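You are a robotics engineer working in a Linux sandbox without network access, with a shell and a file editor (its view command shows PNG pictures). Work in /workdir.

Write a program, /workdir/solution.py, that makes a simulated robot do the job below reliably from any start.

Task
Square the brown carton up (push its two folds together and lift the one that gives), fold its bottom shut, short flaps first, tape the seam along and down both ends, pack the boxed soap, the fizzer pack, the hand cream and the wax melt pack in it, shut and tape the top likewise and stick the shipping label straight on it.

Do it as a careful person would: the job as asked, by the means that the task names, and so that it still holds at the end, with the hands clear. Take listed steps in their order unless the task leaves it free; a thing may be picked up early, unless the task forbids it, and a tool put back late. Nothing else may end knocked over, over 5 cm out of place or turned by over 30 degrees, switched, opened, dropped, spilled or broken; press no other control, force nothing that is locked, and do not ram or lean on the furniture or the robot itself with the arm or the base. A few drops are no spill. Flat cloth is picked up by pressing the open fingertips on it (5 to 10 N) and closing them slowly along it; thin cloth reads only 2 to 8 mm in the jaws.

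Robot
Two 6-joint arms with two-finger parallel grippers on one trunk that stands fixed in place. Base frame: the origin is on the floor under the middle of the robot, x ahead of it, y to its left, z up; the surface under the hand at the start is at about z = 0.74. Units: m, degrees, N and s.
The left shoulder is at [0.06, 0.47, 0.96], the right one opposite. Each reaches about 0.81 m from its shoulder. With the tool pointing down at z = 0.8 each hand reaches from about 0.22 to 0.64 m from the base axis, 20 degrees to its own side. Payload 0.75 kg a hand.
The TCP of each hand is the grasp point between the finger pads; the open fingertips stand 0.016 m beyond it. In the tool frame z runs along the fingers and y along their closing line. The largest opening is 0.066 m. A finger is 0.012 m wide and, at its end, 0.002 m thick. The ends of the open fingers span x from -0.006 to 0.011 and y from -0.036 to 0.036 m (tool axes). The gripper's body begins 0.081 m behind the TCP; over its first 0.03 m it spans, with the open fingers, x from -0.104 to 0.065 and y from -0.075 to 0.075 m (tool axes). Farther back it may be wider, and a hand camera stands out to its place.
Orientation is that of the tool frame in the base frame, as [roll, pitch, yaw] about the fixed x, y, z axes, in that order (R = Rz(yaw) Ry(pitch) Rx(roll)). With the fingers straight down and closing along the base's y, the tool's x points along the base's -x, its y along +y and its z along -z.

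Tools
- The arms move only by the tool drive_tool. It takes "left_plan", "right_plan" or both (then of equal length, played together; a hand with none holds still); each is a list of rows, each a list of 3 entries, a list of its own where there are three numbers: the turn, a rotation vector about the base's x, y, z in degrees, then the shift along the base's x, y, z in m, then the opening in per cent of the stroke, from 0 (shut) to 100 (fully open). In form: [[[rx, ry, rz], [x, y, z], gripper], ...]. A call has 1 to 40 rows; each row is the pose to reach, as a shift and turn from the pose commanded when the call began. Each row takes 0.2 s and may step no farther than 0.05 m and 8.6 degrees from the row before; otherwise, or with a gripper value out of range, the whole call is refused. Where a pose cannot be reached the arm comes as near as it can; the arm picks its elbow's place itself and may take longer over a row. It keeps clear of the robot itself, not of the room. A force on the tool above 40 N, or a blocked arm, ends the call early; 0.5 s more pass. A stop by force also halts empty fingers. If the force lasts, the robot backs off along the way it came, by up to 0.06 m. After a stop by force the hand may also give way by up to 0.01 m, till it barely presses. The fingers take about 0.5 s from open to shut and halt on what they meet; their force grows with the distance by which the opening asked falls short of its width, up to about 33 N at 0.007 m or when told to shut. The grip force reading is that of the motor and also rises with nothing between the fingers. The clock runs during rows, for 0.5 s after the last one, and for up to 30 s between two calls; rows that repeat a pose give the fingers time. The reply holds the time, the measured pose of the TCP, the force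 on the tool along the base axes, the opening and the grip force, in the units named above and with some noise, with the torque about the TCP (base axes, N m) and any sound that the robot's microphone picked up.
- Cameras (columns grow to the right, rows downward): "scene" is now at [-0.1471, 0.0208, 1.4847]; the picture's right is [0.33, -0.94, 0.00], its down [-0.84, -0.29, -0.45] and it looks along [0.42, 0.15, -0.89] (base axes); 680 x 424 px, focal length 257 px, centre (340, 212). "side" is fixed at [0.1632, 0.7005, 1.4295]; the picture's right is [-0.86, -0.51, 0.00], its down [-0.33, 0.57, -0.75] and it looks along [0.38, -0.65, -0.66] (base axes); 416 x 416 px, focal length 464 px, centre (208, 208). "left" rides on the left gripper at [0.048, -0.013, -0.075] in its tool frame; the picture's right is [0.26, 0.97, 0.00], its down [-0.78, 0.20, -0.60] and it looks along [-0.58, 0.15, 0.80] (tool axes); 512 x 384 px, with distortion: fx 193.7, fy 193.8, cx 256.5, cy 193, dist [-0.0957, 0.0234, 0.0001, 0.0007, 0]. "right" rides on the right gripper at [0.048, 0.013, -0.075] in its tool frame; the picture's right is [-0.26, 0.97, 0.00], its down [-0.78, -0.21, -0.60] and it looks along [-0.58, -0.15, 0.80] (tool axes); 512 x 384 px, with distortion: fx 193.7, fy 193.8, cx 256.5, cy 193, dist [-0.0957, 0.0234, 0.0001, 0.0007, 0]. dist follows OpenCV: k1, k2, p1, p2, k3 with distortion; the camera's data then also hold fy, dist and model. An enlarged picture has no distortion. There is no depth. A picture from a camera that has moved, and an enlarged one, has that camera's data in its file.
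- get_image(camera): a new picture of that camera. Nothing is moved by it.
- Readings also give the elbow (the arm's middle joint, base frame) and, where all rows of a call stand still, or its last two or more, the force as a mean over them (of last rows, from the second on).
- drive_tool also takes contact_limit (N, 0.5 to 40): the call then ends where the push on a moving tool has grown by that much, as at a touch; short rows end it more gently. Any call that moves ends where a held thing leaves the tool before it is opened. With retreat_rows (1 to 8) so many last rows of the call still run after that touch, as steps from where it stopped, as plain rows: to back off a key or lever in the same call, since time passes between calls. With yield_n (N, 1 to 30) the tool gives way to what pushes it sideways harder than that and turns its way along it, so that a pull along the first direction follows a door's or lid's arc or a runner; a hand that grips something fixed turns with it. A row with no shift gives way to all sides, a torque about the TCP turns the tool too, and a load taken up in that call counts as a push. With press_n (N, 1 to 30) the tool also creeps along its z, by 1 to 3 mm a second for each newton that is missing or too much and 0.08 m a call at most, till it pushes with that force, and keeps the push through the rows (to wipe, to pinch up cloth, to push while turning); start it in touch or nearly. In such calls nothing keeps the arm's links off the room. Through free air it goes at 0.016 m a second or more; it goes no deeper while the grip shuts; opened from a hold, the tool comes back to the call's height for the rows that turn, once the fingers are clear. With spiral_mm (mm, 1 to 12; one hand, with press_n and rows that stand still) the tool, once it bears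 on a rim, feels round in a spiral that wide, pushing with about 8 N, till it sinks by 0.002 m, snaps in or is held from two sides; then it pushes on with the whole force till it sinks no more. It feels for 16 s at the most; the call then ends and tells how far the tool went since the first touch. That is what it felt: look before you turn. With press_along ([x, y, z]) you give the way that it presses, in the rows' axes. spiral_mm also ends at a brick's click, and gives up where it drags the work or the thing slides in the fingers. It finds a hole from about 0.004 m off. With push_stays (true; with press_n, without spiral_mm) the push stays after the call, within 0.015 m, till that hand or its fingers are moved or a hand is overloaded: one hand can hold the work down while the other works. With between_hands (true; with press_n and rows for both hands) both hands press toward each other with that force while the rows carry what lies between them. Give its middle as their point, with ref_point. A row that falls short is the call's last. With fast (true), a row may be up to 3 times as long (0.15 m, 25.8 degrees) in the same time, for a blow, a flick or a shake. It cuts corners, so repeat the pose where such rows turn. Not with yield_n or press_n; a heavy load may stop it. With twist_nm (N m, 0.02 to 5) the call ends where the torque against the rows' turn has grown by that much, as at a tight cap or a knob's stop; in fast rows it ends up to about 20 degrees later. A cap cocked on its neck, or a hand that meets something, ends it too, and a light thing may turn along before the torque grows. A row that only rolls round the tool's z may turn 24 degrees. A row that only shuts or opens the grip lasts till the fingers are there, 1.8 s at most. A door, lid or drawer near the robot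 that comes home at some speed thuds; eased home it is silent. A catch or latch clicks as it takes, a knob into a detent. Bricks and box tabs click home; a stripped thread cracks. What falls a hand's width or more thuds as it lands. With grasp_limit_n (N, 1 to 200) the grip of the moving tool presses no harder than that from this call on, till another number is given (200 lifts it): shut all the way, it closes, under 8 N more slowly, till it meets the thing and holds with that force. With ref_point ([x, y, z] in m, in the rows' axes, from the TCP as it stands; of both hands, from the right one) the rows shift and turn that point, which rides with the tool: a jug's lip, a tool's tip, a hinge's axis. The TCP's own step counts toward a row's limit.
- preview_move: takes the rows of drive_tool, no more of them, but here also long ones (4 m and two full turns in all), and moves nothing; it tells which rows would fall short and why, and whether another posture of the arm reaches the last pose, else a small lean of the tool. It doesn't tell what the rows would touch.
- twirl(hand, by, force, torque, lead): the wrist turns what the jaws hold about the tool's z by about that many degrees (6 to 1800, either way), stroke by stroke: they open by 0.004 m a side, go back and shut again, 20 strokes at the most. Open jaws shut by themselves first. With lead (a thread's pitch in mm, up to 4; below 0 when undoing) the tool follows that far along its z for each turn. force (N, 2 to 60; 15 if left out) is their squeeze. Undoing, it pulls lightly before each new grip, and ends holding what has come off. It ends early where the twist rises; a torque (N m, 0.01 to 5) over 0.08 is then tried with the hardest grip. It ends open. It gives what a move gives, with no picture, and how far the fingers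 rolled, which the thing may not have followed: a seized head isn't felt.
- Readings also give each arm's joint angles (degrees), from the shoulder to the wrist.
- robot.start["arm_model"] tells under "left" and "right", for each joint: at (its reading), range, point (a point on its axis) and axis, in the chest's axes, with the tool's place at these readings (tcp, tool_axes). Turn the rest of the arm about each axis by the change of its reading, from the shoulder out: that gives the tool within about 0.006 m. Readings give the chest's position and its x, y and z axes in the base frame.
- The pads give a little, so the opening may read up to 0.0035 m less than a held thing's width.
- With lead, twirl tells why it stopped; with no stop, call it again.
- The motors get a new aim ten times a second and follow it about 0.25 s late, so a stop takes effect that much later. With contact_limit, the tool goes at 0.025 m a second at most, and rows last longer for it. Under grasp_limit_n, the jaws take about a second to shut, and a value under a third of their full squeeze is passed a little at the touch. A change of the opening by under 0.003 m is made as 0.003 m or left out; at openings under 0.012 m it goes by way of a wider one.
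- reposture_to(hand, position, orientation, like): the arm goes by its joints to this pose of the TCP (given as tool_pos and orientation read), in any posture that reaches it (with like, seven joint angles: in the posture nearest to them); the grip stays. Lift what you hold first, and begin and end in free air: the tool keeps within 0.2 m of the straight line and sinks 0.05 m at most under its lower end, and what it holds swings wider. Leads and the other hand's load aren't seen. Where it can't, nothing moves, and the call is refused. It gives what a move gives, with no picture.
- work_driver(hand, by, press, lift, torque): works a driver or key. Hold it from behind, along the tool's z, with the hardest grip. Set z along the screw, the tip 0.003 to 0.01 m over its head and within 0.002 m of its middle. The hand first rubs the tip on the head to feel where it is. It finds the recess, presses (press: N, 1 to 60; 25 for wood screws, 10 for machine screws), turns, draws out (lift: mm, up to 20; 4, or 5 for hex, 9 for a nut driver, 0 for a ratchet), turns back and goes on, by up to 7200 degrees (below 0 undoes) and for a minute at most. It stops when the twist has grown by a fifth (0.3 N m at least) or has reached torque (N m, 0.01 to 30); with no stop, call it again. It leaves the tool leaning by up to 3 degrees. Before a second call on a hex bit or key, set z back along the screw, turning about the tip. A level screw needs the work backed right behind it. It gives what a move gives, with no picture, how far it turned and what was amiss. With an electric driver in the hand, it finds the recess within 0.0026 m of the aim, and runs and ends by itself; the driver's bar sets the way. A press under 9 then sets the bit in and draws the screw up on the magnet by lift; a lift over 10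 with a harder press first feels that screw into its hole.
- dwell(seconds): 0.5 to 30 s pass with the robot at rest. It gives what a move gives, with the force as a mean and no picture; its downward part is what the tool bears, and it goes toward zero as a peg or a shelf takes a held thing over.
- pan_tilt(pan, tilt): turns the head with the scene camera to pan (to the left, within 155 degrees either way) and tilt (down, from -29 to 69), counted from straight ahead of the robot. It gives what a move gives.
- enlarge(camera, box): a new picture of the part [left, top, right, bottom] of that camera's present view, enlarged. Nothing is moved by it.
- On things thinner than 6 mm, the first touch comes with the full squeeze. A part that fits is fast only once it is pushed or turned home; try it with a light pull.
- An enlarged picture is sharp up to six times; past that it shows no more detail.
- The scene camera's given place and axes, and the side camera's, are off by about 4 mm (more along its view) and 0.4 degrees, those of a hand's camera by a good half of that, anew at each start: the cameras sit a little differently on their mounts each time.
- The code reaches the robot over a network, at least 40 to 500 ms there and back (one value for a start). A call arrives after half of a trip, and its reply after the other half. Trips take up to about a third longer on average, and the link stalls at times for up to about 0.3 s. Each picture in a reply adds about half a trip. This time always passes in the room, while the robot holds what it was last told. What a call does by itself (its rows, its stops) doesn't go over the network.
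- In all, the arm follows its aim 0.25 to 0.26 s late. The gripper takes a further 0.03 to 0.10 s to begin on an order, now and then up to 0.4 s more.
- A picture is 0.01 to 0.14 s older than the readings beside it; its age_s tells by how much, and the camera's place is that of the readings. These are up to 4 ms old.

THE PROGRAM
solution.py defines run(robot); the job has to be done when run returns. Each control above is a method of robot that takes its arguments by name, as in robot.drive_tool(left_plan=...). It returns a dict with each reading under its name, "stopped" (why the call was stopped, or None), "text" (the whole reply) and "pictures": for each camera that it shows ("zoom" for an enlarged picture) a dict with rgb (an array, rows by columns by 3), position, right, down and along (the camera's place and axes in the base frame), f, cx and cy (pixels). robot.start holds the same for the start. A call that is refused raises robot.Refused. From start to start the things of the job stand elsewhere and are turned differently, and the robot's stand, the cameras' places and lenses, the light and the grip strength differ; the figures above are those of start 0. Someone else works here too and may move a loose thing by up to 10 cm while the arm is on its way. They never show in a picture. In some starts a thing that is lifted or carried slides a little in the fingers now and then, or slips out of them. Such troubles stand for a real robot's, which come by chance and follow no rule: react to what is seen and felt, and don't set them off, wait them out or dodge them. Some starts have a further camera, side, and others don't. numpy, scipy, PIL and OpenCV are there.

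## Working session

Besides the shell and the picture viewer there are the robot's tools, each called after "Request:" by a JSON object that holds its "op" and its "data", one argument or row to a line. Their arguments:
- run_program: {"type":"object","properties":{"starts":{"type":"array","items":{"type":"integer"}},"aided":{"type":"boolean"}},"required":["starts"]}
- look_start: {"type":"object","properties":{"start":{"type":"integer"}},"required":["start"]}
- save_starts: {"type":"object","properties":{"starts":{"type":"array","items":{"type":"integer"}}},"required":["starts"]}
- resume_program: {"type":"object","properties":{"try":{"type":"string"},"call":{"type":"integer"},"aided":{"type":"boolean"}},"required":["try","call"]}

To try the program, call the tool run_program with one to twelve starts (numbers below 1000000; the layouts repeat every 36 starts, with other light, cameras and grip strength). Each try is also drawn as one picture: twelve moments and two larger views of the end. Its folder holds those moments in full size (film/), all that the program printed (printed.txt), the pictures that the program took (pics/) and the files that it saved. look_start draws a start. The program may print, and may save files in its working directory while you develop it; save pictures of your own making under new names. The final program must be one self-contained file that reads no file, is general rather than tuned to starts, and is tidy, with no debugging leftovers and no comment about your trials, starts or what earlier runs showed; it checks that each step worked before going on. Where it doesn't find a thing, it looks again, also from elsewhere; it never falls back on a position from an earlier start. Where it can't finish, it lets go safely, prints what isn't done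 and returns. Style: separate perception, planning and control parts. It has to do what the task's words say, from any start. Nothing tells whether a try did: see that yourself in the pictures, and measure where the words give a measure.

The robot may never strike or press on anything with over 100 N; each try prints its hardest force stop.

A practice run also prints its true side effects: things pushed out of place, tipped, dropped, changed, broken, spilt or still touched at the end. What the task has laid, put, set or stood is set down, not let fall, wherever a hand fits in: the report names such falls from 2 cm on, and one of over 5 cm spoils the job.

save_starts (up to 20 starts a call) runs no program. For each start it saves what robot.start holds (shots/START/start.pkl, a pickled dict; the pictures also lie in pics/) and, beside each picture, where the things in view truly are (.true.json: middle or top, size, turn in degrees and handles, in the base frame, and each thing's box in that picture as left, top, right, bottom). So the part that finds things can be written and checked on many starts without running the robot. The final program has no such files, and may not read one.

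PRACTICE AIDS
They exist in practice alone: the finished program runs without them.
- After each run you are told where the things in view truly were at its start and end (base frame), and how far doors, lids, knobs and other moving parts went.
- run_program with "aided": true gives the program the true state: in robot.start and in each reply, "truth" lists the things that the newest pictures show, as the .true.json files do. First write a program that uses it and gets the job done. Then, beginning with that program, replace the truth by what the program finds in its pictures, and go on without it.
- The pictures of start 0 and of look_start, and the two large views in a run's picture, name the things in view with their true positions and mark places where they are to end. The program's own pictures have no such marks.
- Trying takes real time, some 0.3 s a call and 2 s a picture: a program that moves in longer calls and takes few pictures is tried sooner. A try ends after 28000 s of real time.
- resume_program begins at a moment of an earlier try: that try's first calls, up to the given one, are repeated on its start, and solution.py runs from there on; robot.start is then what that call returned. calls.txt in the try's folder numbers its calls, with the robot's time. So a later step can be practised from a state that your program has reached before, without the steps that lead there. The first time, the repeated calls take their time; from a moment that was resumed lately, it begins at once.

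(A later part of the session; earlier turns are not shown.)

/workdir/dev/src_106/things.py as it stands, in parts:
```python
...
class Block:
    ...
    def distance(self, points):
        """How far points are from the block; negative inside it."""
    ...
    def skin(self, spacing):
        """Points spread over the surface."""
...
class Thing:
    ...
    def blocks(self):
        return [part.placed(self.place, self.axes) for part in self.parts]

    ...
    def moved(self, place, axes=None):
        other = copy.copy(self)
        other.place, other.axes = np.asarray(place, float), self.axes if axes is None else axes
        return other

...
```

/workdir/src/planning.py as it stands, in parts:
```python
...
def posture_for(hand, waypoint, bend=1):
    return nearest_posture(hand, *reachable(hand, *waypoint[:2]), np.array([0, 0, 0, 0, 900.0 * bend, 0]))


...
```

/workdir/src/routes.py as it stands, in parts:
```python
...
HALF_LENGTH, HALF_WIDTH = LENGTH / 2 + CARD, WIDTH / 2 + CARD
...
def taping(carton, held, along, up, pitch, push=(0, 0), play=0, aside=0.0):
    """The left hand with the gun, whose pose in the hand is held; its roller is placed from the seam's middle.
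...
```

View /tmp/a.png

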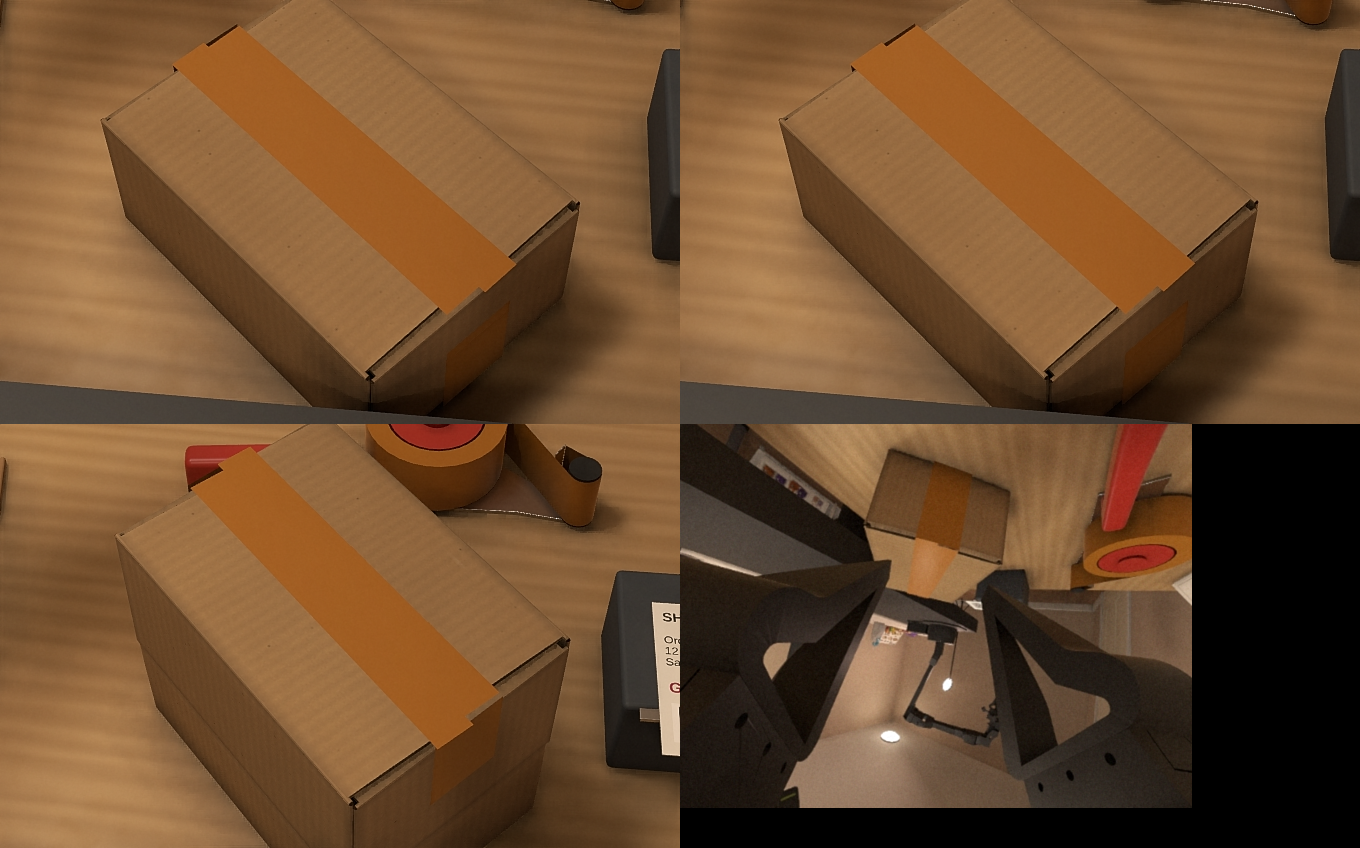

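```bash
cd /workdir; for s in 59 60 65 66 64 68; do echo == $s; grep -A8 "roller \[-14" runs/109_start$s/dev.log | grep "roller\|tcp in" | cut -c1-110; grep -B1 "roller \[-14" runs/109_start$s/dev.log | grep seek | cut -c1-70; done; sed -n 1,254p src/planning.py
```

```text
== 59
[214] roller [-146.    2.  -49.] F [ 1.  -8.5 -2.2]
[218] tcp in gun [-85.023 -26.5    -8.03 ] swivel 51.98271126198329
[219] roller [-103.   -9.    0.] F [-4.6  0.7 -6.8]
[220] roller [-73. -17.  17.] F [-1.3  6.  -6. ]
[461] roller [-144.   -1.  -44.] F [ 0.3 -1.2 -2. ]
[463] tcp in gun [-85.723 -26.5    -8.327] swivel 51.858938756356736
[464] roller [-104.   -8.   -7.] F [-3.7 -4.1 -8.2]
[465] roller [-94. -12.  15.] F [-2.4 -1.5 -3.1]
[213]  seek carton (0.342,0.049,0.866 y42.4) sh90 fl[90, 90, 90, 90] |
[460]  seek carton (0.333,0.046,0.793 y46.9) sh90 fl[90, 90, 90, 90] |
== 60
[260] roller [-145.    2.  -50.] F [  1.4 -11.2  -1.5]
[261] tcp in gun [-87.218 -26.5    -8.794] swivel 52.23025627323645
[262] roller [-92. -13.  14.] F [-4.9  3.6 -3.4]
[263] roller [-64. -17.  25.] F [ 3.2 -7.  -1.6]
[264] roller [-76.  -2.  13.] F [ 1.8 -8.   7.2]
[516] roller [-147.    3.  -51.] F [  1.5 -13.3  -2.6]
[518] tcp in gun [-85.078 -26.5    -5.298] swivel 53.58235263823411
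[519] roller [-77. -24.  11.] F [-0.6  5.6 -4.1]
[520] roller [-67. -25.  24.] F [-2.8 11.3 -6.7]
[521] roller [-75.  -4.  11.] F [ 2.  -8.   5.9]
[259]  seek carton (0.357,-0.004,0.866 y43.9) sh90 fl[90, 90, 90, 90] 
[515]  seek carton (0.362,-0.002,0.793 y53.2) sh90 fl[90, 90, 90, 90] 
== 65
[182] roller [-144.    2.  -50.] F [  1.4 -11.7   0.1]
[183] tcp in gun [-87.215 -26.5    -0.108] swivel 56.322776667889336
[184] roller [-67. -22.  12.] F [ 1.1 -8.   7.6]
[185] roller [-67. -16.  27.] F [ 0.3 -5.2 -2.6]
[186] roller [-77.  -2.  12.] F [ 1.9 -8.   8.2]
[438] roller [-146.   -0.  -45.] F [ 0.2 -0.7 -1.9]
[440] tcp in gun [-88.347 -26.5     0.167] swivel 56.44654917351591
[441] roller [-104.   -7.   -5.] F [-4.5 -1.6 -6.5]
[442] roller [-71. -18.  17.] F [-2.7  8.2 -6.9]
[181]  seek carton (0.355,0.001,0.866 y43.4) sh90 fl[90, 90, 90, 90] |
[437]  seek carton (0.346,0.019,0.793 y46.4) sh90 fl[90, 90, 90, 90] |
== 66
[184] roller [-145.   -0.  -48.] F [ 0.7 -8.  -2.6]
[188] tcp in gun [-85.777 -26.5   -12.609] swivel 50.812748206590015
[189] roller [-106.   -7.    1.] F [-6.6  2.7 -7.7]
[190] roller [-68. -15.  20.] F [-2.4  7.2 -8. ]
[449] roller [-147.   -1.  -43.] F [-0.3 -0.9 -1.8]
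[452] tcp in gun [-84.694 -26.5   -12.241] swivel 50.56520319533687
[453] roller [-106.   -5.   -5.] F [-4.7 -4.2 -7.7]
[454] roller [-76. -15.  19.] F [ 1.  -1.  -4.1]
[183]  seek carton (0.340,0.045,0.866 y40.3) sh90 fl[90, 90, 90, 90] |
[448]  seek carton (0.339,0.063,0.793 y45.3) sh90 fl[90, 90, 90, 90] |
== 64
[351] roller [-144.    2.  -50.] F [  1.8 -10.4  -0.6]
[352] tcp in gun [-86.651 -26.5    -5.786] swivel 52.99737111053748
[353] roller [-95. -10.  10.] F [-5.9  5.6 -6.2]
[354] roller [-67. -17.  25.] F [-0.5  0.9 -4.3]
[355] roller [-77.  -2.  13.] F [ 0.5 -5.5  5.9]
[350]  seek carton (0.338,0.009,0.866 y43.4) sh90 fl[90, 90, 90, 90] |
== 68
[214] roller [-145.    1.  -52.] F [ 1.1 -9.7 -1.7]
[218] tcp in gun [-88.851 -26.5     0.978] swivel 55.52178083015211
[219] roller [-98. -10.   5.] F [-5.4  5.6 -6.5]
[220] roller [-70. -16.  19.] F [-2.6  9.  -8.4]
[221] roller [-78.   0.   9.] F [-0.9  1.   1.4]
[213]  seek carton (0.353,0.019,0.866 y43.1) sh90 fl[90, 90, 90, 90] |
from routes import *
import functools
import itertools

# ======================================================================
# Planning: where the work is done, and the ways there
# ======================================================================

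STIFFNESS = 700.0  # N/m of an arm, roughly
ROOM, LEAST_ROOM = 0.012, -0.008  # the margins with which a plan is taken at once, and at all
PARK = np.array([-25.0, -15, 100, 0, 85, -25])
SEAM_YAW = 45.0
KNOB_REACH = 0.74  # of the right hand, along the table from its shoulder
GUN_SWIVEL = 57.0  # the tilt of the fingers on the tape gun at which its handle lies against the hand
FARTHEST_IN = "wax melt pack"  # whose place takes the longest reach
WRIST_BEND = {"left": 1, "right": -1}  # for the squeeze


class Bench:
    """What is known of the things on the bench; a thing that is held is not listed."""

    def __init__(self, things, edge, bare_depth):
        self.things, self.edge = things, edge
        packs = [things[name] for name in PACKS]
        things["board"], things["feeder"] = board(packs), feeder(things["label"])
        side = max(0.38, things["board"].blocks()[0].skin(1)[:, 1].max() + 0.02)
        strips = [(side, side + 0.04), (side + 0.04, side + 0.1), (side + 0.1, side + 0.2)]
        blocks = [span((max(0.4, bare_depth(*ys) - 0.01), 1), (ys[0], 1), (TABLE, 0.84)) for ys in strips]
        blocks += [span((0.66, 1), (side + 0.04, 1), (TABLE, 0.97)), span((max(0.8, edge + 0.55), 1), (-0.3, 0.2), (TABLE, 1.05))]
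        things["unknown"] = Thing(blocks, np.zeros(3), np.eye(3))

    def floor_at(self, point):
        """The height of the board, or off it of the table."""
        under = np.r_[point[:2], TABLE + BOARD / 2]
        return TABLE + BOARD * (self.things["board"].blocks()[0].distance(under) < 0)

    def solids(self, *left_out):
        """The blocks of all things but the named ones."""
        return [block for name, thing in self.things.items() if name not in left_out for block in thing.solids()] + [ROBOT_PLATE]


def clearance(points, blocks):
    """The least distance of points from blocks, up to 0.1 m."""
    middle = points.mean(0)
    least, radius = 0.1, np.linalg.norm(points - middle, axis=1).max()
    for block in blocks:
        if block.distance(middle) - radius < least:
            least = min(least, block.distance(points).min())
    return least


def skin_of(blocks, spacing=0.015):
    return np.vstack([block.skin(spacing) for block in blocks])


@functools.lru_cache(None)
def hand_skin(opening):
    """Points on the gripper's body and on its fingers, close enough on the edges not to miss a flap."""
    return [np.vstack([skin_of(parts, 0.02)] + [part.edges(0.005)[0] for part in parts]) for parts in hand_parts(opening / 100 * STROKE)]


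def arm_clearance(hand, q, opening, blocks, load=None):
    """How far an arm, and the points of its load in tool axes, are from blocks, and the hand's body from the table."""
    p, R, joints, _ = arm_chain(hand, q)
    body, fingers = (p + points @ R.T for points in hand_skin(round(opening)))
    points = np.vstack([body, fingers] + ([] if load is None else [p + load @ R.T]))
    return min(body[:, 2].min() - TABLE, clearance(points, blocks), clearance(np.linspace(*joints[2:4], 8), blocks) - 0.035)


def posture_for(hand, waypoint, bend=1):
    return nearest_posture(hand, *reachable(hand, *waypoint[:2]), np.array([0, 0, 0, 0, 900.0 * bend, 0]))


def margin(hand, waypoints, blocks, load=None, bend=1):
    """How far a hand stays, at waypoints, from its limits and from blocks."""
    least = 0.1
    for p, R, opening, push in waypoints:
        wrist = p - WRIST_TO_TCP * R[:, 2] - shoulder(hand)
        spare = REACH - max(norm(wrist), norm(wrist + push / STIFFNESS))
        if spare < 0:
            return spare - 0.05
        q = posture_for(hand, (p, R), bend)
        angles = min(joint_margin(q) - 3, abs(q[4]) - 12)
        least = min(least, 2 * spare, 0.002 * angles, arm_clearance(hand, q, opening, blocks, load))
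    return least


def rows_margin(rows, blocks, bends=None):
    return min(margin(hand, waypoints, blocks, bend=bends[hand] if bends else 1) for hand, waypoints in route_of(rows).items())


def choose(options, margins, enough=ROOM):
    """The first option whose margins, of which there is a series, are all enough; else the one with the most."""
    best, most = None, -np.inf
    for option in options:
        least = np.inf
        for value in margins(option):
            least = min(least, value)
            if least <= most:
                break
        if least > most + 0.001:
            best, most = option, least
        if most >= enough:
            break
    return best, most


def spots(xs, ys, yaws, liked, liked_yaw):
    """Places (x, y) and yaws on a grid, those nearest to the liked ones first."""
    options = [(np.array([x, y]), yaw) for x, y, yaw in itertools.product(xs, ys, yaws)]
    return sorted(options, key=lambda o: norm(o[0] - liked[:2]) + 0.002 * abs(o[1] - liked_yaw))


def carton_clearance(carton, blocks):
    return clearance(skin_of(carton.blocks(), 0.03), blocks)


def footprint_clearance(carton, blocks):
    """How far a flat carton is from blocks as seen from above, however thin they are."""
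    return carton_clearance(carton, [Block(block.centre, 2 * block.half + 0.3 * Z, block.axes, None, block.is_round) for block in blocks])


def opened(flat, shear):
    """The flat carton opened to a shear, with its lower wall where it is."""
    return flat.changed(shear).shifted(WIDTH / 2 * (cosd(flat.shear) - cosd(shear)) * flat.axes[:, 0], 0)


def tube_from(carton):
    """Where the opened carton is to lie, so that the right hand reaches far enough over it."""
    crease, left = lower_crease(carton, -1), carton.axes[:, 0]
    return lying_carton(crease + (LENGTH / 2 - np.clip(crease[1] + 0.015, 0, 0.12)) * left, carton.yaw, 90)


def opening_margins(bench, flat, wary):
    """Margins for squaring the carton up where it lies; wary is the extra room to leave the right hand."""
    ground, floors, tube = bench.solids("carton")[:-1], dict.fromkeys(HANDS, 0.0), tube_from(flat)
    yield margin("right", [right_fold(flat, 2, 0.0, FEELING_GAP), overfolding(tube, 135)], ground) - wary
    yield margin("left", [left_stop(flat, 0.001, FEELING_GAP), left_stop(flat, 0.03, FEELING_GAP)], ground)
    yield rows_margin([opening(flat, floors, 30, 20, 0), opening(flat, floors, 80, 8, 0)], ground)
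    yield footprint_clearance(flat, ground) + 0.008
    yield min(carton_clearance(carton, [ROBOT_PLATE]) for carton in (opened(flat, 15), opened(flat, 35), tube)) + 0.002
    yield min(carton_clearance(tube, ground) + 0.004, carton_clearance(opened(tube, 135), ground) + 0.015)


def plan_opening(bench, wary=0.0):
    """Where the flat carton is slid to be squared up."""
    now, ground = bench.things["carton"], bench.solids("carton")[:-1]

    def margins(flat):
        yield from opening_margins(bench, flat, wary)
        yield footprint_clearance(between(now, flat, 0.5), ground) + 0.015

    nearest = max(0.33, bench.edge + 0.07)
    options = spots(nearest + 0.015 * np.arange(6), np.arange(-0.1, 0.17, 0.0075), (90, 83, 97, 76),
                    np.array([nearest, min(now.place[1], 0.07)]), 90)
    return choose((lying_carton(spot, yaw, 2) for spot, yaw in options), margins)


def plan_sliding(flat, goal, blocks):
    """Where each hand presses on the flat carton, to slide it to a goal."""
    def spot_for(hand):
        options = itertools.product((0, 25, 50), (0.135, 0.115, 0.095, 0.075, 0.055), (0, 0.02, 0.04))
        return choose(options, lambda spot: (margin(hand, [sliding(pose, spots=dict.fromkeys(HANDS, spot))[hand]], blocks)
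                                             for pose in (flat, goal)), 0.025)[0]

    return {hand: spot_for(hand) for hand in HANDS}


def beyond_knob_reach(tool):
    return max(0, norm(on_table(tool.place) - on_table(shoulder("right"))) - KNOB_REACH)


def plan_gun_push(tool, blocks):
    """How far the left hand pushes the gun along, to bring its knob within the right hand's reach."""
    def margins(way):
        goal = tool.shifted(way * tool.axes[:, 0], 0)
        yield margin("left", [behind_handle(tool, 0.015), behind_handle(tool, -way)], blocks)
        yield clearance(skin_of(goal.blocks()), blocks)
        yield 0.005 - 0.2 * beyond_knob_reach(goal)

    return choose(np.arange(0.03, 0.13, 0.01), margins, 0.005)


def plan_stance(tool, goal, blocks):
    """The bearing and tilt of the right hand's fingers on the gun's knob, for dragging it to a goal."""
    outward = heading(tool.place + goal.place - 2 * shoulder("right")) - between(tool, goal, 0.5).yaw

    def margins(stance):
        for pose in (tool, goal):
            yield margin("right", [at_knob(pose, stance, height, opening=75) for height in (0, 0.03)], blocks + pose.blocks()[-1:])

    return choose(((outward + swing, tilt) for tilt in (40, 30, 47, 53) for swing in (0, -10, 10, -20, 20)), margins)


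def gun_margins(tool, tilt, blocks):
    """Margins for taking the gun up from where it lies."""
    grasp = gun_grasp(tool, tilt)
    yield margin("left", [grasp, raised(grasp, 0.05 * Z)], blocks)


def gun_options(bench, may_drag=True):
    """Poses in which the gun lies or to which it can be dragged, each with a tilt for taking it and a margin."""
    now, blocks = bench.things["gun"], bench.solids("gun", "carton")
    places = spots(np.arange(0.48, 0.67, 0.025), np.arange(-0.17, 0.07, 0.025), (0, 12, 24), now.place, 0)
    options = []
    for tool in [now] + [now.moved(np.r_[spot, now.place[2]], rot_z(angle) @ now.axes) for spot, angle in places if may_drag]:
        rooms = {tilt: min(gun_margins(tool, tilt, blocks)) for tilt in (50, 45, 40, 30)}
        way = np.inf
        if tool is not now and max(rooms.values()) > 0:
            way = min(clearance(skin_of(between(now, tool, part).blocks()), blocks) for part in (0.5, 1))
        options += [(tool, tilt, min(room, way)) for tilt, room in rooms.items() if min(room, way) > 0]
    return options


def plan_gun(options, carton):
    """The option of gun_options to use beside the standing carton."""
    blocks = carton.folded(90, 45).solids()

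    def margins(option):
        tool, tilt, room = option
        yield room
        yield clearance(skin_of(tool.blocks()), blocks) - 0.01
        yield from gun_margins(tool, tilt, blocks)
        if tool is not options[0][0]:
            yield margin("right", [at_knob(tool, (heading(tool.place - shoulder("right")) - tool.yaw, 48), opening=75)], blocks)

    return choose(options, margins)


def usual_hold():
    """How the gun hangs in the left hand."""
    tool = gun(np.zeros(3), np.eye(3))
    return in_hand(tool, *gun_grasp(tool, GUN_SWIVEL)[:2])


def plan_standing(bench, shut):
    """Where the lying carton is stood up, with its lower flaps shut or not."""
    lying, blocks = bench.things["carton"], bench.solids("carton")
    lasting = bench.solids("carton", "gun", *(PACKS if shut else ()))[:-1]
    guns, held = gun_options(bench), usual_hold()
    load, item = skin_of(held.blocks(), 0.025), pack(FARTHEST_IN, np.zeros(3), np.eye(3))
    pack_held = in_hand(item, *pack_grasp(item, 1, 1, 25)[:2])

    def margins(carton):
        yield margin("right", [holding_shut(carton, 0.07, 0, 16, HOLDING_TWIST), holding_shut(carton, 0.07, 0.07)], blocks)
        yield carton_clearance(carton.folded(0, -60 * shut), blocks) - 0.005
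        yield rows_margin([short_flaps(carton, 0), long_flaps(carton, -60 * shut), long_flaps(carton, 90)], blocks)
        yield min(carton_clearance(rolled(lying, carton, angle), blocks[:-1]) for angle in (40, 60, 75))
        yield margin("right", [rolling(lying, carton, angle) for angle in (45, 90)], blocks)
        yield margin("left", [taping(carton, held, -0.145, -0.06, 90), taping(carton, held, 0.14, -0.058, 33),
                              taping(carton, held, 0.16, -0.05, 58)], lasting, load)
        yield plan_gun(guns, carton)[1]
        if shut:
            yield margin("left", packing(FARTHEST_IN, pack_held, carton, (0, 0, 13, -5))[0], []) + 0.008
```

```bash
cd /workdir; dev/q 109_start33 552 559 | cut -c1-260; dev/q 109_start33 306 310 | cut -c1-260; grep -n "def taping" -A26 src/routes.py; grep -n "def gun(" -B12 -A22 src/things.py; grep -n "PLATE\|plate" src/*.py
```

```text
[553] L p[204.5,-69.8,992.1] lag[0.4,-0.3,-6.3] [0,0,0] F[1,-1,-1] |  babf=90 batf=90 frtf=90 lebf=90 letf=90 lew=92 ritf=90
[554] L p[209.3,-69.4,987.2] lag[-4.5,-0.7,-1.4] [0,0,0] F[1,2,-1] |  babf=90 batf=90 frtf=90 lebf=90 letf=90 lew=92 ritf=90
[555] L p[209.7,-69.4,985.9] lag[-4.9,-0.7,-0.1] [0,0,0] F[2,-2,1] |  babf=90 batf=90 frtf=90 lebf=90 letf=90 lew=92 ritf=90
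[556] L p[207.1,-70.4,988.2] lag[-2.2,0.3,-2.4] [0,0,0] F[3,1,0] |  babf=90 batf=90 frtf=90 lebf=90 letf=90 lew=92 ritf=90
[558] L p[229.8,-47.9,1026.8] lag[-12.9,-7.6,10.2] [6,7,1] F[-3,-3,-7] |  babf=90 batf=90 frtf=90 lebf=90 letf=90 lew=92 ritf=90
[559] L p[236.0,-46.0,1045.3] lag[-19.0,-9.5,6.7] [6,7,1] F[-1,-1,-6] |  babf=90 batf=90 frtf=90 lebf=90 letf=90 lew=92 ritf=90
[307] L p[202.3,-74.0,1058.4] lag[0.1,-0.7,-0.6] [0,0,0] F[2,-9,-2] |  babf=90 batf=1 frbf=90 lebf=90 lew=92 ribf=90
[309] L p[240.5,-50.5,1115.2] lag[-24.3,-11.1,-7.1] [7,6,1] F[-4,4,-6] |  babf=90 batf=1 frbf=90 lebf=90 lew=92 ribf=90
[310] L p[254.9,-43.6,1127.8] lag[-38.8,-18.0,-4.8] [7,6,1] F[-1,8,-8] |  babf=90 batf=1 frbf=90 lebf=90 lew=92 ribf=90
241:def taping(carton, held, along, up, pitch, push=(0, 0), play=0, aside=0.0):
242-    """The left hand with the gun, whose pose in the hand is held; its roller is placed from the seam's middle.
243-
244-    push is along the seam and upward; play is the side to which the load turns the gun in the fingers.
245-    """
246-    onward, left = carton.axes[:, 0], carton.axes[:, 1]
247-    nose = -cosd(pitch) * onward - sind(pitch) * Z
248-    axes = np.column_stack([nose, np.cross(left, nose), left]) @ held.axes.T
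249-    roller = seam_middle(carton) + along * onward + up * Z + aside * left
250-    return roller - axes @ held.at(ROLLER), turn(left, 5.5 * play) @ axes, 0, push[0] * onward + push[1] * Z
251-
252-
253-HOLDING_TWIST = 55  # that takes the right arm out of the left one's way
254-
255-
256-def holding_shut(carton, along, up, force=0.0, twist=0.0, aside=0.0):
257-    """The right hand's open fingers on both long flaps."""
258-    point = seam_middle(carton) + along * carton.axes[:, 0] + up * Z + aside * carton.axes[:, 1]
259-    return touch(point, rot_z(twist) @ tilted(carton.axes[:, 0], max(35, 12 + twist / 2)), 100, -force * Z, TIP_CORNER)
260-
261-
262-# ---- the packs and the label
263-
264-PACK_PLACES = {"boxed soap": (-0.048, -0.033), "fizzer pack": (-0.02, 0.036), "hand cream": (0.048, -0.038),
265-               "wax melt pack": (0.066, 0.024)}  # along and across the carton
266-TALLEST, TALLEST_PLACE = "fizzer pack", -0.005  # is drawn there at last, out of the short flap's swing
267-
164-
165-def standing_carton(spot, yaw, lower_flaps, upper_flaps=(0, 0, 0, 0)):
166-    """The carton on one end, whose flaps are all shut (90) or all straight (0)."""
167-    height = TABLE + LONG_HINGE + (CARD / 2 if lower_flaps else FLAP)
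168-    return Carton([spot[0], spot[1], height], rot_z(yaw), 90.0, [[lower_flaps] * 4, upper_flaps])
169-
170-
171-HANDLE = [span((HANDLE_END, -0.06), (HANDLE_Y - 0.01, HANDLE_Y + 0.01), (-0.014, 0.014), colour="red")]
172-ROLL = [cylinder((0, 0), 0.054, -0.024, 0.024, colour="tape"), cylinder((0, 0), 0.0375, -0.023, HUB_TOP, colour="red")]
173-NOSE = [Block((0.075, -0.03, 0), (0.075, 0.001, 0.048), rot_z(-64), "tape"), cylinder(ROLLER, ROLLER_RADIUS, -0.025, 0.025)]
174-
175-
176:def gun(place, axes):
177-    return Thing(HANDLE + ROLL + NOSE, place, axes)
178-
179-
180-def pack(name, place, axes):
181-    return Thing([Block(np.zeros(3), PACKS[name], colour=name)], place, axes)
182-
183-
184-def label(place, axes):
185-    return Thing([Block(np.zeros(3), LABEL_SIZE, colour="white")], place, axes)
186-
187-
188-def drooping_label(place, axes):
189-    """The label held by its near third, from which the other two hang down."""
190-    size = np.array(LABEL_SIZE) / [3, 1, 1]
191-    parts, crease = [], -LABEL_SIZE[0] / 2 * X
192-    for bend in (0, 12, 24):
193-        along = size[0] * rot_y(bend) @ X
194-        parts.append(Block(crease + along / 2, size, rot_y(bend), "white"))
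195-        crease = crease + along
196-    return Thing(parts, place, axes)
197-
198-
src/planning.py:39:        return [block for name, thing in self.things.items() if name not in left_out for block in thing.solids()] + [ROBOT_PLATE]
src/planning.py:141:    yield min(carton_clearance(carton, [ROBOT_PLATE]) for carton in (opened(flat, 15), opened(flat, 35), tube)) + 0.002
src/planning.py:354:        yield margin("right", [label_pinch(sheet, held, 70, back, peel) for back in (0.035, 0)], [ROBOT_PLATE])
src/things.py:240:ROBOT_PLATE = span((-0.2, 0.178), (-0.56, 0.56), (0.775, 0.835))
src/worker.py:61:        return Sight(view, self.cast[view.camera], screens + [ROBOT_PLATE])
src/worker.py:184:        return (self.bench.solids() if self.bench else [ROBOT_PLATE]) + self.arm(OTHER[hand])
```

```bash
cd /workdir; for s in 59 65 66 60; do echo == $s; grep -A14 "roller \[-14" runs/109_start$s/dev.log | grep "heard" | cut -c1-80 | tr '\n' ' '; echo; done; dev/p <<'E'
from planning import *
s=sg('109_start33',557)
held=s.held['left'][1]
for run,n in (('109_start33',557),('109_start59',463),('109_start65',440),('109_start66',452)):
    s=sg(run,n); held=s.held['left'][1]; c=s.things['carton']
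    wall=HALF_LENGTH+ROLLER_RADIUS
    for row in ((-0.145,-0.05,90),(-wall,-0.057,90),(-wall,-0.03,90)):
        p,R,_,_=taping(c,held,*row)
        g=held.moved(p+R@held.place,R@held.axes)
        print(run,row,[round(1000*ROBOT_PLATE.distance(b.skin(0.004)).min()) for b in g.blocks()], np.round(g.at(ROLLER),3), round(posture_for('left',(p,R))[4]), np.round(posture_for('left',(p,R))))
E
ls runs/109_start33/pics | grep -n "55[0-9]\|56[0-9]" | tr '\n' ' '; ls runs/109_start33/film
```

```text
== 59
[219] drive_tool ['heard: rip, rip'] [220] drive_tool ['heard: rip'] [221] drive_tool ['heard: rip, rip'] [224] drive_tool ['heard: rip, rip, rip'] [225] drive_tool ['heard: rip, rip, rip'] [226] drive_tool ['heard: rip, rip'] [464] drive_tool ['heard: rip, snap, rip, rip'] [465] drive_tool ['heard: rip'] [466] drive_tool ['heard: rip'] [467] drive_tool ['heard: rip'] [469] drive_tool ['heard: rip, rip, rip'] [470] drive_tool ['heard: rip, rip'] [471] drive_tool ['heard: rip, rip'] 
== 65
[184] drive_tool ['heard: rip, rip, rip'] [186] drive_tool ['heard: rip'] [188] drive_tool ['heard: rip'] [189] drive_tool ['heard: rip, rip'] [190] drive_tool ['heard: rip, rip, rip'] [191] drive_tool ['heard: rip, rip'] [441] drive_tool ['heard: rip, snap, rip, rip'] [442] drive_tool ['heard: rip'] [443] drive_tool ['heard: rip'] [444] drive_tool ['heard: rip'] [446] drive_tool ['heard: rip, rip, rip'] [447] drive_tool ['heard: rip, rip, rip'] [448] drive_tool ['heard: rip, rip'] 
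== 66
[189] drive_tool ['heard: rip, rip'] [190] drive_tool ['heard: rip'] [191] drive_tool ['heard: rip'] [192] drive_tool ['heard: rip'] [194] drive_tool ['heard: rip, rip, rip, rip'] [195] drive_tool ['heard: rip, rip'] [196] drive_tool ['heard: rip, rip'] [453] drive_tool ['heard: rip, snap, rip, rip'] [454] drive_tool ['heard: rip'] [455] drive_tool ['heard: rip'] [456] drive_tool ['heard: rip'] [458] drive_tool ['heard: rip, rip, rip'] [459] drive_tool ['heard: rip, rip'] [460] drive_tool ['heard: rip, rip, rip'] 
== 60
[262] drive_tool ['heard: rip, rip, rip'] [264] drive_tool ['heard: rip'] [267] drive_tool ['heard: rip, rip, rip'] [268] drive_tool ['heard: rip, rip, rip'] [269] drive_tool ['heard: rip, rip'] [519] drive_tool ['heard: rip, snap, rip, rip, rip'] [521] drive_tool ['heard: rip'] [522] drive_tool ['heard: rip'] [524] drive_tool ['heard: rip, rip, rip'] [525] drive_tool ['heard: rip, rip, rip'] [526] drive_tool ['heard: rip, rip'] 
109_start33 (-0.145, -0.05, 90) [125, 11, 27, -2, 20] [ 0.225 -0.042  0.796] 53 [ 83.  23.  79. -29.  53.  54.]
109_start33 (-0.126, -0.057, 90) [119, 4, 20, -1, 33] [ 0.238 -0.028  0.788] 50 [ 81.  21.  84. -30.  50.  54.]
109_start33 (-0.126, -0.03, 90) [146, 31, 47, 20, 33] [ 0.238 -0.028  0.816] 54 [ 81.  20.  81. -28.  54.  51.]
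109_start59 (-0.145, -0.05, 90) [125, 11, 27, 1, 29] [ 0.234 -0.06   0.796] 52 [ 82.  26.  75. -29.  52.  52.]
109_start59 (-0.126, -0.057, 90) [121, 5, 21, 7, 42] [ 0.247 -0.046  0.788] 49 [ 80.  24.  80. -29.  49.  52.]
109_start59 (-0.126, -0.03, 90) [147, 31, 48, 25, 42] [ 0.247 -0.046  0.815] 53 [ 80.  23.  76. -28.  53.  49.]
109_start65 (-0.145, -0.05, 90) [127, 11, 28, 8, 41] [ 0.246 -0.086  0.796] 59 [ 81.  32.  63. -23.  59.  45.]
109_start65 (-0.126, -0.057, 90) [124, 10, 25, 19, 55] [ 0.259 -0.072  0.788] 55 [ 79.  30.  68. -23.  55.  44.]
109_start65 (-0.126, -0.03, 90) [150, 34, 50, 32, 55] [ 0.259 -0.072  0.816] 60 [ 79.  29.  64. -22.  60.  42.]
109_start66 (-0.145, -0.05, 90) [126, 11, 27, 2, 32] [ 0.237 -0.04   0.796] 44 [ 82.  21.  85. -36.  44.  57.]
109_start66 (-0.126, -0.057, 90) [121, 6, 22, 9, 46] [ 0.25  -0.027  0.788] 41 [ 80.  19.  89. -36.  41.  57.]
109_start66 (-0.126, -0.03, 90) [148, 32, 48, 26, 46] [ 0.25  -0.027  0.816] 45 [ 80.  18.  86. -33.  45.  53.]
257:551_zoom.json 258:551_zoom.png 259:552_left.json 260:552_left.png 261:553_zoom.json 262:553_zoom.png 263:564_zoom.json 264:564_zoom.png 265:565_left.json 266:565_left.png 267:566_zoom.json 268:566_zoom.png 269:569_zoom.json 270:569_zoom.png 00_0s.png
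01_53s.png
02_106s.png
03_186s.png
04_310s.png
05_485s.png
06_829s.png
07_1024s.png
08_1272s.png
09_1576s.png
10_1950s.png
11_2347s.png
```

```bash
cd /workdir; sed -n 1,306p src/worker.py
```

```text
from finding import *
from planning import *

# ======================================================================
# Control: looking, moving about and moving things
# ======================================================================

SURVEY_POSTURES = np.array([[13.0, 11, 112, 76, 47, -120], [10, 18, 106, 63, 56, -133], [4, -6, 115, 42, 63, -139],
                            [67, 48, 54, -86, 79, -131], [75, 53, 56, -93, 87, -12], [64, 37, 57, -61, 62, 132],
                            [10, -38, 140, 41, 49, 38], [-7, 23, 107, 81, 87, 49]])
SURVEY_PATCHES = np.array([[0.8, 0.0, 0.88], [0.58, 0.3, 0.76], [0.4, -0.24, 0.79], [0.35, 0.05, 0.74],
                           [0.6, -0.02, 0.76], [0.6, 0.6, 0.79]])
OTHER = {"left": "right", "right": "left"}
STAYED = 0.012  # the gap between two sightings of a thing that has not been moved


def gap(first, second):
    """How far two poses of a thing are apart, counting a degree as 2 mm; a plain box is the same after half a turn."""
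    turns = [np.eye(3)] + [turn(axis, 180) for axis in np.eye(3) if len(first.parts) == 1]
    return norm(first.place - second.place) + 0.002 * min(norm(rotvec(first.axes @ G @ second.axes.T)) for G in turns)


def cocked(thing, pivot, play):
    """A thing turned about a point by a rotation vector in its own axes."""
    G = turn(thing.axes @ play)
    return thing.moved(pivot + G @ (thing.place - pivot), G @ thing.axes)


def checked(plan, what, least=LEAST_ROOM):
    """The option of a plan (option, margin), if there is room for it."""
    option, room = plan
    if option is None or room < least:
        raise Failure(f"there is no room to {what}")
    return option


class Worker:
    """The robot with what it knows of the bench."""

    def __init__(self, robot):
        self.robot = robot
        self.arms = Arms(robot)
        self.cameras = Cameras(robot, self.arms)
        self.bench, self.things, self.cast, self.packed = None, {}, {}, set()
        self.held = dict.fromkeys(HANDS)  # name, and the thing in tool axes
        self.taken = dict.fromkeys(HANDS)  # the thing as it lay, and the waypoint at which it was gripped

    # ---- looking

    def arm(self, hand):
        blocks = arm_blocks(hand, self.arms.joints(hand), self.arms.width(hand))
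        return blocks + (self.carried(hand).blocks() if self.held[hand] else [])

    def carried(self, hand):
        (p, R), thing = self.arms.pose(hand), self.held[hand][1]
        return thing.moved(p + R @ thing.place, R @ thing.axes)

    def sight(self, view):
        screens = [block for hand in HANDS if hand != view.camera
                   for block in arm_blocks(hand, self.arms.joints(hand), self.arms.width(hand))]
        return Sight(view, self.cast[view.camera], screens + [ROBOT_PLATE])

    def look(self, point, width):
        return self.sight(self.cameras.close_up(np.asarray(point, float), width))

    def glance(self, hand):
        return self.sight(self.cameras.take(hand))

    def look_from(self, hand, point, facing):
        """Take a hand to where its camera sees a point, from the side of a direction if it can."""
        p, R, _, _ = checked(plan_view(hand, point, facing, self.obstacles(hand)), "look from nearby", 0.005)
        self.go(hand, (p, R, None), hold=2)
        return self.glance(hand)

    def round_about(self, *left_out):
        return all_blocks(thing for name, thing in self.things.items() if name not in left_out + ("unknown",))

    def calibrate(self):
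        """Look at the bench from all round, and learn from that where the hands and cameras truly are."""
        self.arms.reply = self.robot.pan_tilt(pan=5, tilt=50)
        self.arms.travel(left=[PARK], right=[PARK])
        self.cameras.take("scene")
        views = [self.cameras.close_up(point, 0.45) for point in SURVEY_PATCHES]
        for hand in HANDS:
            for posture in SURVEY_POSTURES:
                self.arms.travel(**{hand: [posture]}, hold=2)
                views.append(self.cameras.take(hand))
            self.arms.travel(**{hand: [PARK]})
        support = calibrate(self.cameras, views)
        for hand in HANDS:
            self.arms.adopt(hand)
        for camera in self.cameras.error:
            own = [view.camera == camera for view in views]
            if support[own].sum() < 20:
                raise Failure(f"the {camera} camera saw too little to be calibrated")
            self.cast[camera] = bench_shade(list(itertools.compress(views, own)))

    def seek(self, name, finder, point, width, hands=(), roam=True):
        """Find a thing round a point; failing that, if the arms may roam, in a wider view without them, then from the hands."""
        def views():
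            yield [self.look(point, width)] + [self.glance(hand) for hand in hands]
            if roam:
                self.park(*HANDS)
                yield [self.look(point, 2 * width)]
                for hand in HANDS if point[1] > 0 else HANDS[::-1]:
                    if not self.held[hand]:
                        yield [self.look_from(hand, np.asarray(point, float), unit(on_table(shoulder(hand)) - on_table(point)))]

        for sights in views():
            thing = finder(sights, self.round_about(name))
            if thing is not None:
                self.things[name] = thing
                return thing
        raise Failure(f"the {name} is not to be seen")

    def track(self, name, *hands):
        """Bring a resting thing's pose up to date, also through the cameras of hands; tells how far it was off.

        Hands that had to make way for the search come back, if the thing has stayed.
        """
        thing, others, postures = self.things[name], self.round_about(name), dict(self.arms.aim)
        sights = [self.look(thing.place, 0.62 if name in ("carton", "gun") else 0.3)] + [self.glance(hand) for hand in hands]
        if name == "carton":
            found = find_carton(sights, others, [thing])
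        else:
            fit = fit_gun(sights, thing, others) if name == "gun" else search(sights, thing, 0.012, 8, others)
            found = best_fit([fit], THING_SEEN + 0.1)
        self.things[name] = found or self.find_again(name)
        off = gap(thing, self.things[name])
        for hand in HANDS if off < STAYED else ():
            if np.abs(postures[hand] - self.arms.aim[hand]).max() > 0.5:
                self.go(hand, postures[hand])
                self.settle(hand, tolerance=0.003)
        return off

    def inspect_carton(self, *guesses, shears=(), walls=(), angles=(), hands=(), roam=True):
        """Find the carton in one of the guessed states, and measure its shear and the upper flaps of some walls."""
        def finder(sights, others):
            carton = find_carton(sights, others, guesses, shears)
            if carton is None or not walls:
                return carton
            return refine(sights, fit_flaps(sights, carton, others, walls, angles), others)[0]

        return self.seek("carton", finder, guesses[0].place, 0.62, hands, roam)

    def review(self):
        """Make sure that the loose things still lie where they were."""
        sights = [self.look((0.56, 0.1, TABLE), 1.0)]
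        for name in [name for name in ("gun", *PACKS) if name in self.things and name not in self.packed]:
            match = Match(sights, self.things[name], self.round_about(name))
            if match.colour_count > 40 and match.colour_support()[0] < 0.6:
                self.track(name)

    def find_again(self, name):
        last = self.things[name]
        self.park(*HANDS)
        if name == "carton":
            return self.inspect_carton(last)
        if name in PACKS:
            return self.seek(name, lambda sights, others: find_pack(name, sights, others, self.bench.floor_at, PACK_ATTITUDES), last.place, 0.5)
        return self.seek(name, {"gun": find_gun, "label": find_label}[name], last.place, 0.6)

    def check_hold(self, hand, sight, plays=(), lasting=False):
        """Fit the pose of what a hand holds, which may have slid between the pads; tells how far it was off.

        plays are rotation vectors, in its own axes, by which it may also be cocked, for the moment or lastingly.
        """
        (name, before), (p, R), others, fits = self.held[hand], self.arms.pose(hand), self.round_about(), []
        pads = R[:, [2, 0, 1]]
        if name == "label":
            fits.append(fit_held_label(sight, self.carried(hand), p, pads))
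        for play in plays:
            thing, support = search([sight], cocked(self.carried(hand), p, play), 0.02, 30, others, pads, 2)
            fits.append(refine_freely([sight], thing, others, pads) if lasting else (cocked(thing, p, -play), support))
        found = best_fit(fits, 0.4)
        if found is None:
            raise Failure(f"the {name} is not seen in the {hand} hand")
        self.held[hand] = name, in_hand(found, p, R)
        return gap(before, self.held[hand][1])

    # ---- moving

    def obstacles(self, hand):
        return (self.bench.solids() if self.bench else [ROBOT_PLATE]) + self.arm(OTHER[hand])

    def ensure(self, done):
        if not done:
            reply = self.arms.reply
            reason = reply["stopped"] or "; ".join(line for line in reply["text"].split("\n") if "out of reach" in line)
            raise (Slipped if "left the tool" in reason else Failure)("a move ended early: " + reason)

    def go(self, hand, goal, bend=1, hold=1):
        """Take a hand through free air to a waypoint or a posture."""
        opening = self.arms.grip[hand]
        if not isinstance(goal, np.ndarray):
            goal, opening = posture_for(hand, goal, bend), opening if goal[2] is None else goal[2]
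        if np.abs(goal - self.arms.aim[hand]).max() > 0.5 or opening != self.arms.grip[hand]:
            load = skin_of(self.held[hand][1].blocks(), 0.025) if self.held[hand] else None
            way, _ = plan_transit(hand, self.arms.aim[hand], goal, opening, self.obstacles(hand), load)
            self.ensure(self.arms.travel(**{hand: way[:-1] + [(*forward(hand, goal), opening)]}, hold=hold, bend=np.sign(goal[4])))

    def go_to_row(self, row, bends=None):
        for hand in row:
            self.go(hand, row[hand], bends[hand] if bends else 1)

    def park(self, *hands):
        for hand in hands:
            self.go(hand, PARK)

    def move(self, hand, waypoints, **options):
        self.ensure(self.arms.move(**{hand: waypoints}, **options))

    def move_rows(self, rows, **options):
        self.ensure(self.arms.move(**route_of(rows), **options))

    def settle(self, *hands, **options):
        self.arms.settle(*hands, **options)
        self.ensure(not self.arms.reply["stopped"])

    def withdraw(self, hand, shift):
        """End any push, then shift a hand."""
        p, R = self.arms.aimed(hand)
        self.move(hand, [(p, R, None, 0 * Z), (p + shift, R)], step=0.015)

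    def lag(self, hand):
        return self.arms.aimed(hand)[0] - self.arms.pose(hand)[0]

    def wait(self, seconds):
        self.arms.reply = self.robot.dwell(seconds=seconds)

    def pick_up(self, hand, name, held, grasp):
        self.held[hand], self.taken[hand] = (name, held), (self.things.pop(name), grasp)

    def give_up(self, hand, thing):
        self.things[self.held[hand][0]], self.held[hand] = thing, None
        self.arms.load[hand], self.arms.point[hand] = (0.0, np.zeros(3)), np.zeros(3)

    def set_down(self, hand, waypoint):
        """Lower what a hand holds to a waypoint, and on till it touches; tells how much higher than the waypoint that is."""
        for depth in np.arange(0, 0.031, 0.005):
            self.move(hand, [(waypoint[0] - depth * Z, waypoint[1], None, -5 * Z)], step=0.005, hold=2)
            self.robot.say("set down", depth, self.lag(hand))
            if self.lag(hand)[2] < 0.002:
                break
        height = -depth - self.lag(hand)[2]
        self.move(hand, [(waypoint[0] + height * Z, waypoint[1], None, -Z)], hold=0)
        return height

    def put_back(self, hand):
        """Set a held thing down where it was taken."""
        thing, grasp = self.taken[hand]
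        opening, grasp = grasp[2], raised(grasp, 0 * Z, 0)
        self.go(hand, raised(grasp, 0.16 * Z + 0.04 * unit(on_table(shoulder(hand)) - on_table(grasp[0]))))
        self.move(hand, [raised(grasp, 0.02 * Z)], step=0.008)
        self.move(hand, [(*grasp[:3], -4 * Z)], step=0.004, hold=2)
        self.give_up(hand, thing)
        self.move(hand, [raised(grasp, 0 * Z, opening)], hold=3)
        self.withdraw(hand, 0.06 * Z)

    def back_off(self):
        """After a trouble: take the hands away from whatever they touch, and put back what they hold."""
        for hand in HANDS:
            self.arms.adopt(hand)
            if self.held[hand] and self.held[hand][0] != "label" and self.arms.width(hand) < 0.01:
                self.give_up(hand, self.taken[hand][0].moved(np.r_[self.carried(hand).place[:2], self.taken[hand][0].place[2]]))
            opening = self.arms.grip[hand] if self.held[hand] else max(self.arms.grip[hand], 20)
            self.arms.move(**{hand: [(None, None, opening)]}, hold=3)
        for hand in HANDS:
            p, R = self.arms.aimed(hand)
            back = 0 * Z if self.held[hand] else -0.05 * R[:, 2]
            with contextlib.suppress(Failure):
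                self.move(hand, [(p + back, R), (p + back + np.clip(1.0 - p[2], 0, 0.08) * Z, R)], step=0.01)
        for hand in sorted(HANDS, key=lambda hand: self.held[hand] is not None):
            if self.held[hand] and self.held[hand][0] != "label":
                self.put_back(hand)
            self.park(hand)

    def approach(self, name, hovering, *cameras):
        """Take hands to the row hovering(thing) beside a thing, again if the thing has been moved meanwhile."""
        for _ in range(4):
            row = hovering(self.things[name])
            self.go_to_row(row)
            self.settle(*row, tolerance=0.003)
            if self.track(name, *cameras) < STAYED:
                return self.things[name]
        raise Failure(f"the {name} does not stay in its place")

    def pull(self, pressing, start, goal, force):
        """Press the hands of the row pressing(pose, height, push) on a thing and move it over the table.

        The hands are aimed at the height where they feel the thing, and as far ahead as they lag.
        """
        shifts = dict.fromkeys(pressing(start, 0, 0 * Z), 0 * Z)
        for parts in ((0,), (0,), np.linspace(0.15, 0.6, 4), (0.75, 0.9), (1,)):
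            self.move_rows([{hand: (waypoint[0] + shifts[hand], *waypoint[1:]) for hand, waypoint in pressing(pose, 0, push).items()}
                            for pose, push in dragged(start, goal, force, parts)], step=0.008, swing=3, hold=2)
            shifts = {hand: np.r_[self.lag(hand)[:2] * (parts[0] > 0), shift[2] - self.lag(hand)[2]] for hand, shift in shifts.items()}

    def drag(self, name, pressing, goal, force, *cameras):
        """Press on top of a thing with the row pressing(pose, height, push) and drag it to a goal."""
        start = self.approach(name, lambda thing: pressing(thing, 0.04, 0 * Z), *cameras)
        self.move_rows([pressing(start, 0.01, 0 * Z)], step=0.01, hold=0)
        self.pull(pressing, start, goal, force)
        self.move_rows([pressing(goal, 0.002, 0 * Z), pressing(goal, 0.045, 0 * Z)], step=0.012)
        self.things[name] = goal
        self.track(name, *cameras)
```

```bash
cd /workdir; grep -n "^def dragging" -B2 -A14 src/routes.py; grep -n "^def reachable" -A22 src/geometry.py;  grep -n "^def nearest_posture" -A14 src/geometry.py; grep -n "^def postures" -A30 src/geometry.py; sed -n 345,395p src/planning.py
```

```text
55-
56-
57:def dragging(item, height=0.0, push=0 * Z):
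58-    """The left hand's fingertips on top of a pack, to drag it."""
59-    outward = on_table(item.place) - on_table(shoulder("left"))
60-    point = np.r_[item.place[:2], item.blocks()[0].skin(1)[:, 2].max() + height]
61-    return {"left": touch(point, tilted(unit(outward), np.interp(norm(outward), [0.55, 0.72, 0.75], [15, 46, 53])), 30, push, TIP_CORNER)}
62-
63-
64-def in_hand(thing, p, R):
65-    """A thing in the axes of a tool."""
66-    return thing.moved(R.T @ (thing.place - p), R.T @ thing.axes)
67-
68-
69-def on_table(point):
70-    return np.array([point[0], point[1], TABLE])
71-
140:def reachable(hand, p, R):
141-    """A pose drawn in toward the shoulder and, if that is not enough, leant toward it by up to 25 degrees."""
142-    p = within_reach(hand, p, R)
143-    for angle in range(26):
144-        axes = turn(unit(np.cross(R[:, 2], p - shoulder(hand))), angle) @ R if angle else R
145-        if norm(p - WRIST_TO_TCP * axes[:, 2] - shoulder(hand)) < REACH + 0.001:
146-            break
147-    return p, axes
148-
149-
150-def nearest_posture(hand, p, R, like):
151-    options = postures(hand, p, R)
152-    if not options:
153-        raise Failure(f"the {hand} hand cannot reach {np.round(p, 3)}")
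154-    return min(options, key=lambda q: np.abs(q - like).sum())
150:def nearest_posture(hand, p, R, like):
151-    options = postures(hand, p, R)
152-    if not options:
153-        raise Failure(f"the {hand} hand cannot reach {np.round(p, 3)}")
154-    return min(options, key=lambda q: np.abs(q - like).sum())
113:def postures(hand, p, R):
114-    """The joint angles that reach a pose: one set for each bend of the wrist, or none."""
115-    s = -SIDE[hand]
116-    w = p - R[:, 2] * WRIST_TO_TCP - shoulder(hand)
117-    a, b, d = norm(UPPER_ARM), FOREARM, norm(w)
118-    if not 0.05 < d < a + b - 1e-4:
119-        return []
120-    waist = heading(w)
121-    lean = np.degrees(np.arctan2(np.hypot(w[0], w[1]), w[2]))
122-    q2 = lean - np.degrees(np.arccos((a * a + d * d - b * b) / (2 * a * d)) + np.arctan2(UPPER_ARM[0], UPPER_ARM[2]))
123-    q3 = lean + np.degrees(np.arccos((b * b + d * d - a * a) / (2 * b * d))) - q2
124-    M = (rot_z(waist) @ rot_y(q2 + q3)).T @ R
125-    bend = np.degrees(np.arccos(np.clip(M[2, 2], -1, 1)))
126-    return [np.array([s * waist, q2, q3, s * heading(k * M[:, 2]), k * bend, s * heading(k * M[2] * [-1, 1, 0])])
127-            for k in (1, -1)]
128-
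129-
130-def joint_margin(q):
131-    return float(min((q - JOINT_LOW).min(), (JOINT_HIGH - q).min()))
132-
133-
134-def within_reach(hand, p, R, spare=0.0):
135-    """A position drawn in toward the shoulder, by up to 3 cm, if the arm is too short for it."""
136-    wrist = p - WRIST_TO_TCP * R[:, 2] - shoulder(hand)
137-    return p - unit(wrist) * np.clip(norm(wrist) + spare - REACH, 0, 0.03)
138-
139-
140-def reachable(hand, p, R):
141-    """A pose drawn in toward the shoulder and, if that is not enough, leant toward it by up to 25 degrees."""
142-    p = within_reach(hand, p, R)
143-    for angle in range(26):
        yield margin("left", [label_pressing(goal, along, 0, 8) for along in (0.042, -0.038)], [])

    return choose((label_goal(carton, along) for along in (0, 0.015, 0.03, -0.02, 0.045)), margins)


def plan_label_pinch(sheet, carton, blocks):
    """How the label is to sit in the fingers, and the angle by which they peel it up."""
    def margins(option):
        held, peel = option
        yield margin("right", [label_pinch(sheet, held, 70, back, peel) for back in (0.035, 0)], [ROBOT_PLATE])
        yield plan_label_place(held, carton, blocks)[1]

    return choose([(label_hold(bearing), peel) for bearing, peel in ((75, 20), (80, 24), (85, 28), (90, 30), (68, 18))], margins)


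def plan_labelling(bench):
    """Where the shut carton is to stand, so that there is room for the hand with the label."""
    carton, blocks = bench.things["carton"], bench.solids("carton", "label")

    def margins(goal):
        yield carton_clearance(goal, blocks) + 0.01
        yield plan_label_pinch(bench.things["label"], goal, blocks)[1]

    return choose((carton.shifted(shift * Y, 0) for shift in (0, 0.03, 0.045, 0.06, 0.08)), margins)


def lifted(q, angle):
    """A posture with the whole arm swung up at the shoulder."""
    return q - angle * np.eye(6)[1]


def plan_transit(hand, start, goal, opening, blocks, load=None):
    """Postures through which an arm gets from one posture to another without touching blocks."""
    def room(q):
        p, R = forward(hand, q)
        return min(arm_clearance(hand, q, opening, blocks, load), (p + R @ TIP)[2] - TABLE)

    ends = np.array([start, goal])
    rooms = np.array([room(start), room(goal)])

    def margins(way):
        for a, b in zip([start] + way, way):
            for q in np.linspace(a, b, int(np.abs(b - a).max() / 5) + 2)[1:]:
                allowed = np.minimum(rooms - 0.003 + 0.001 * np.abs(q - ends).max(1), 0.025).min()
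                yield room(q) - allowed

    ways = [[goal]]
    for angle in (8, 16, 28):
        ways += [[lifted(start, angle), goal], [lifted(goal, angle), goal], [lifted(start, angle), lifted(goal, angle), goal]]
    ways += [[lifted(start, angle), PARK, lifted(goal, angle), goal] for angle in (0, 16, 28)]
    return choose(ways, margins, 0)
```

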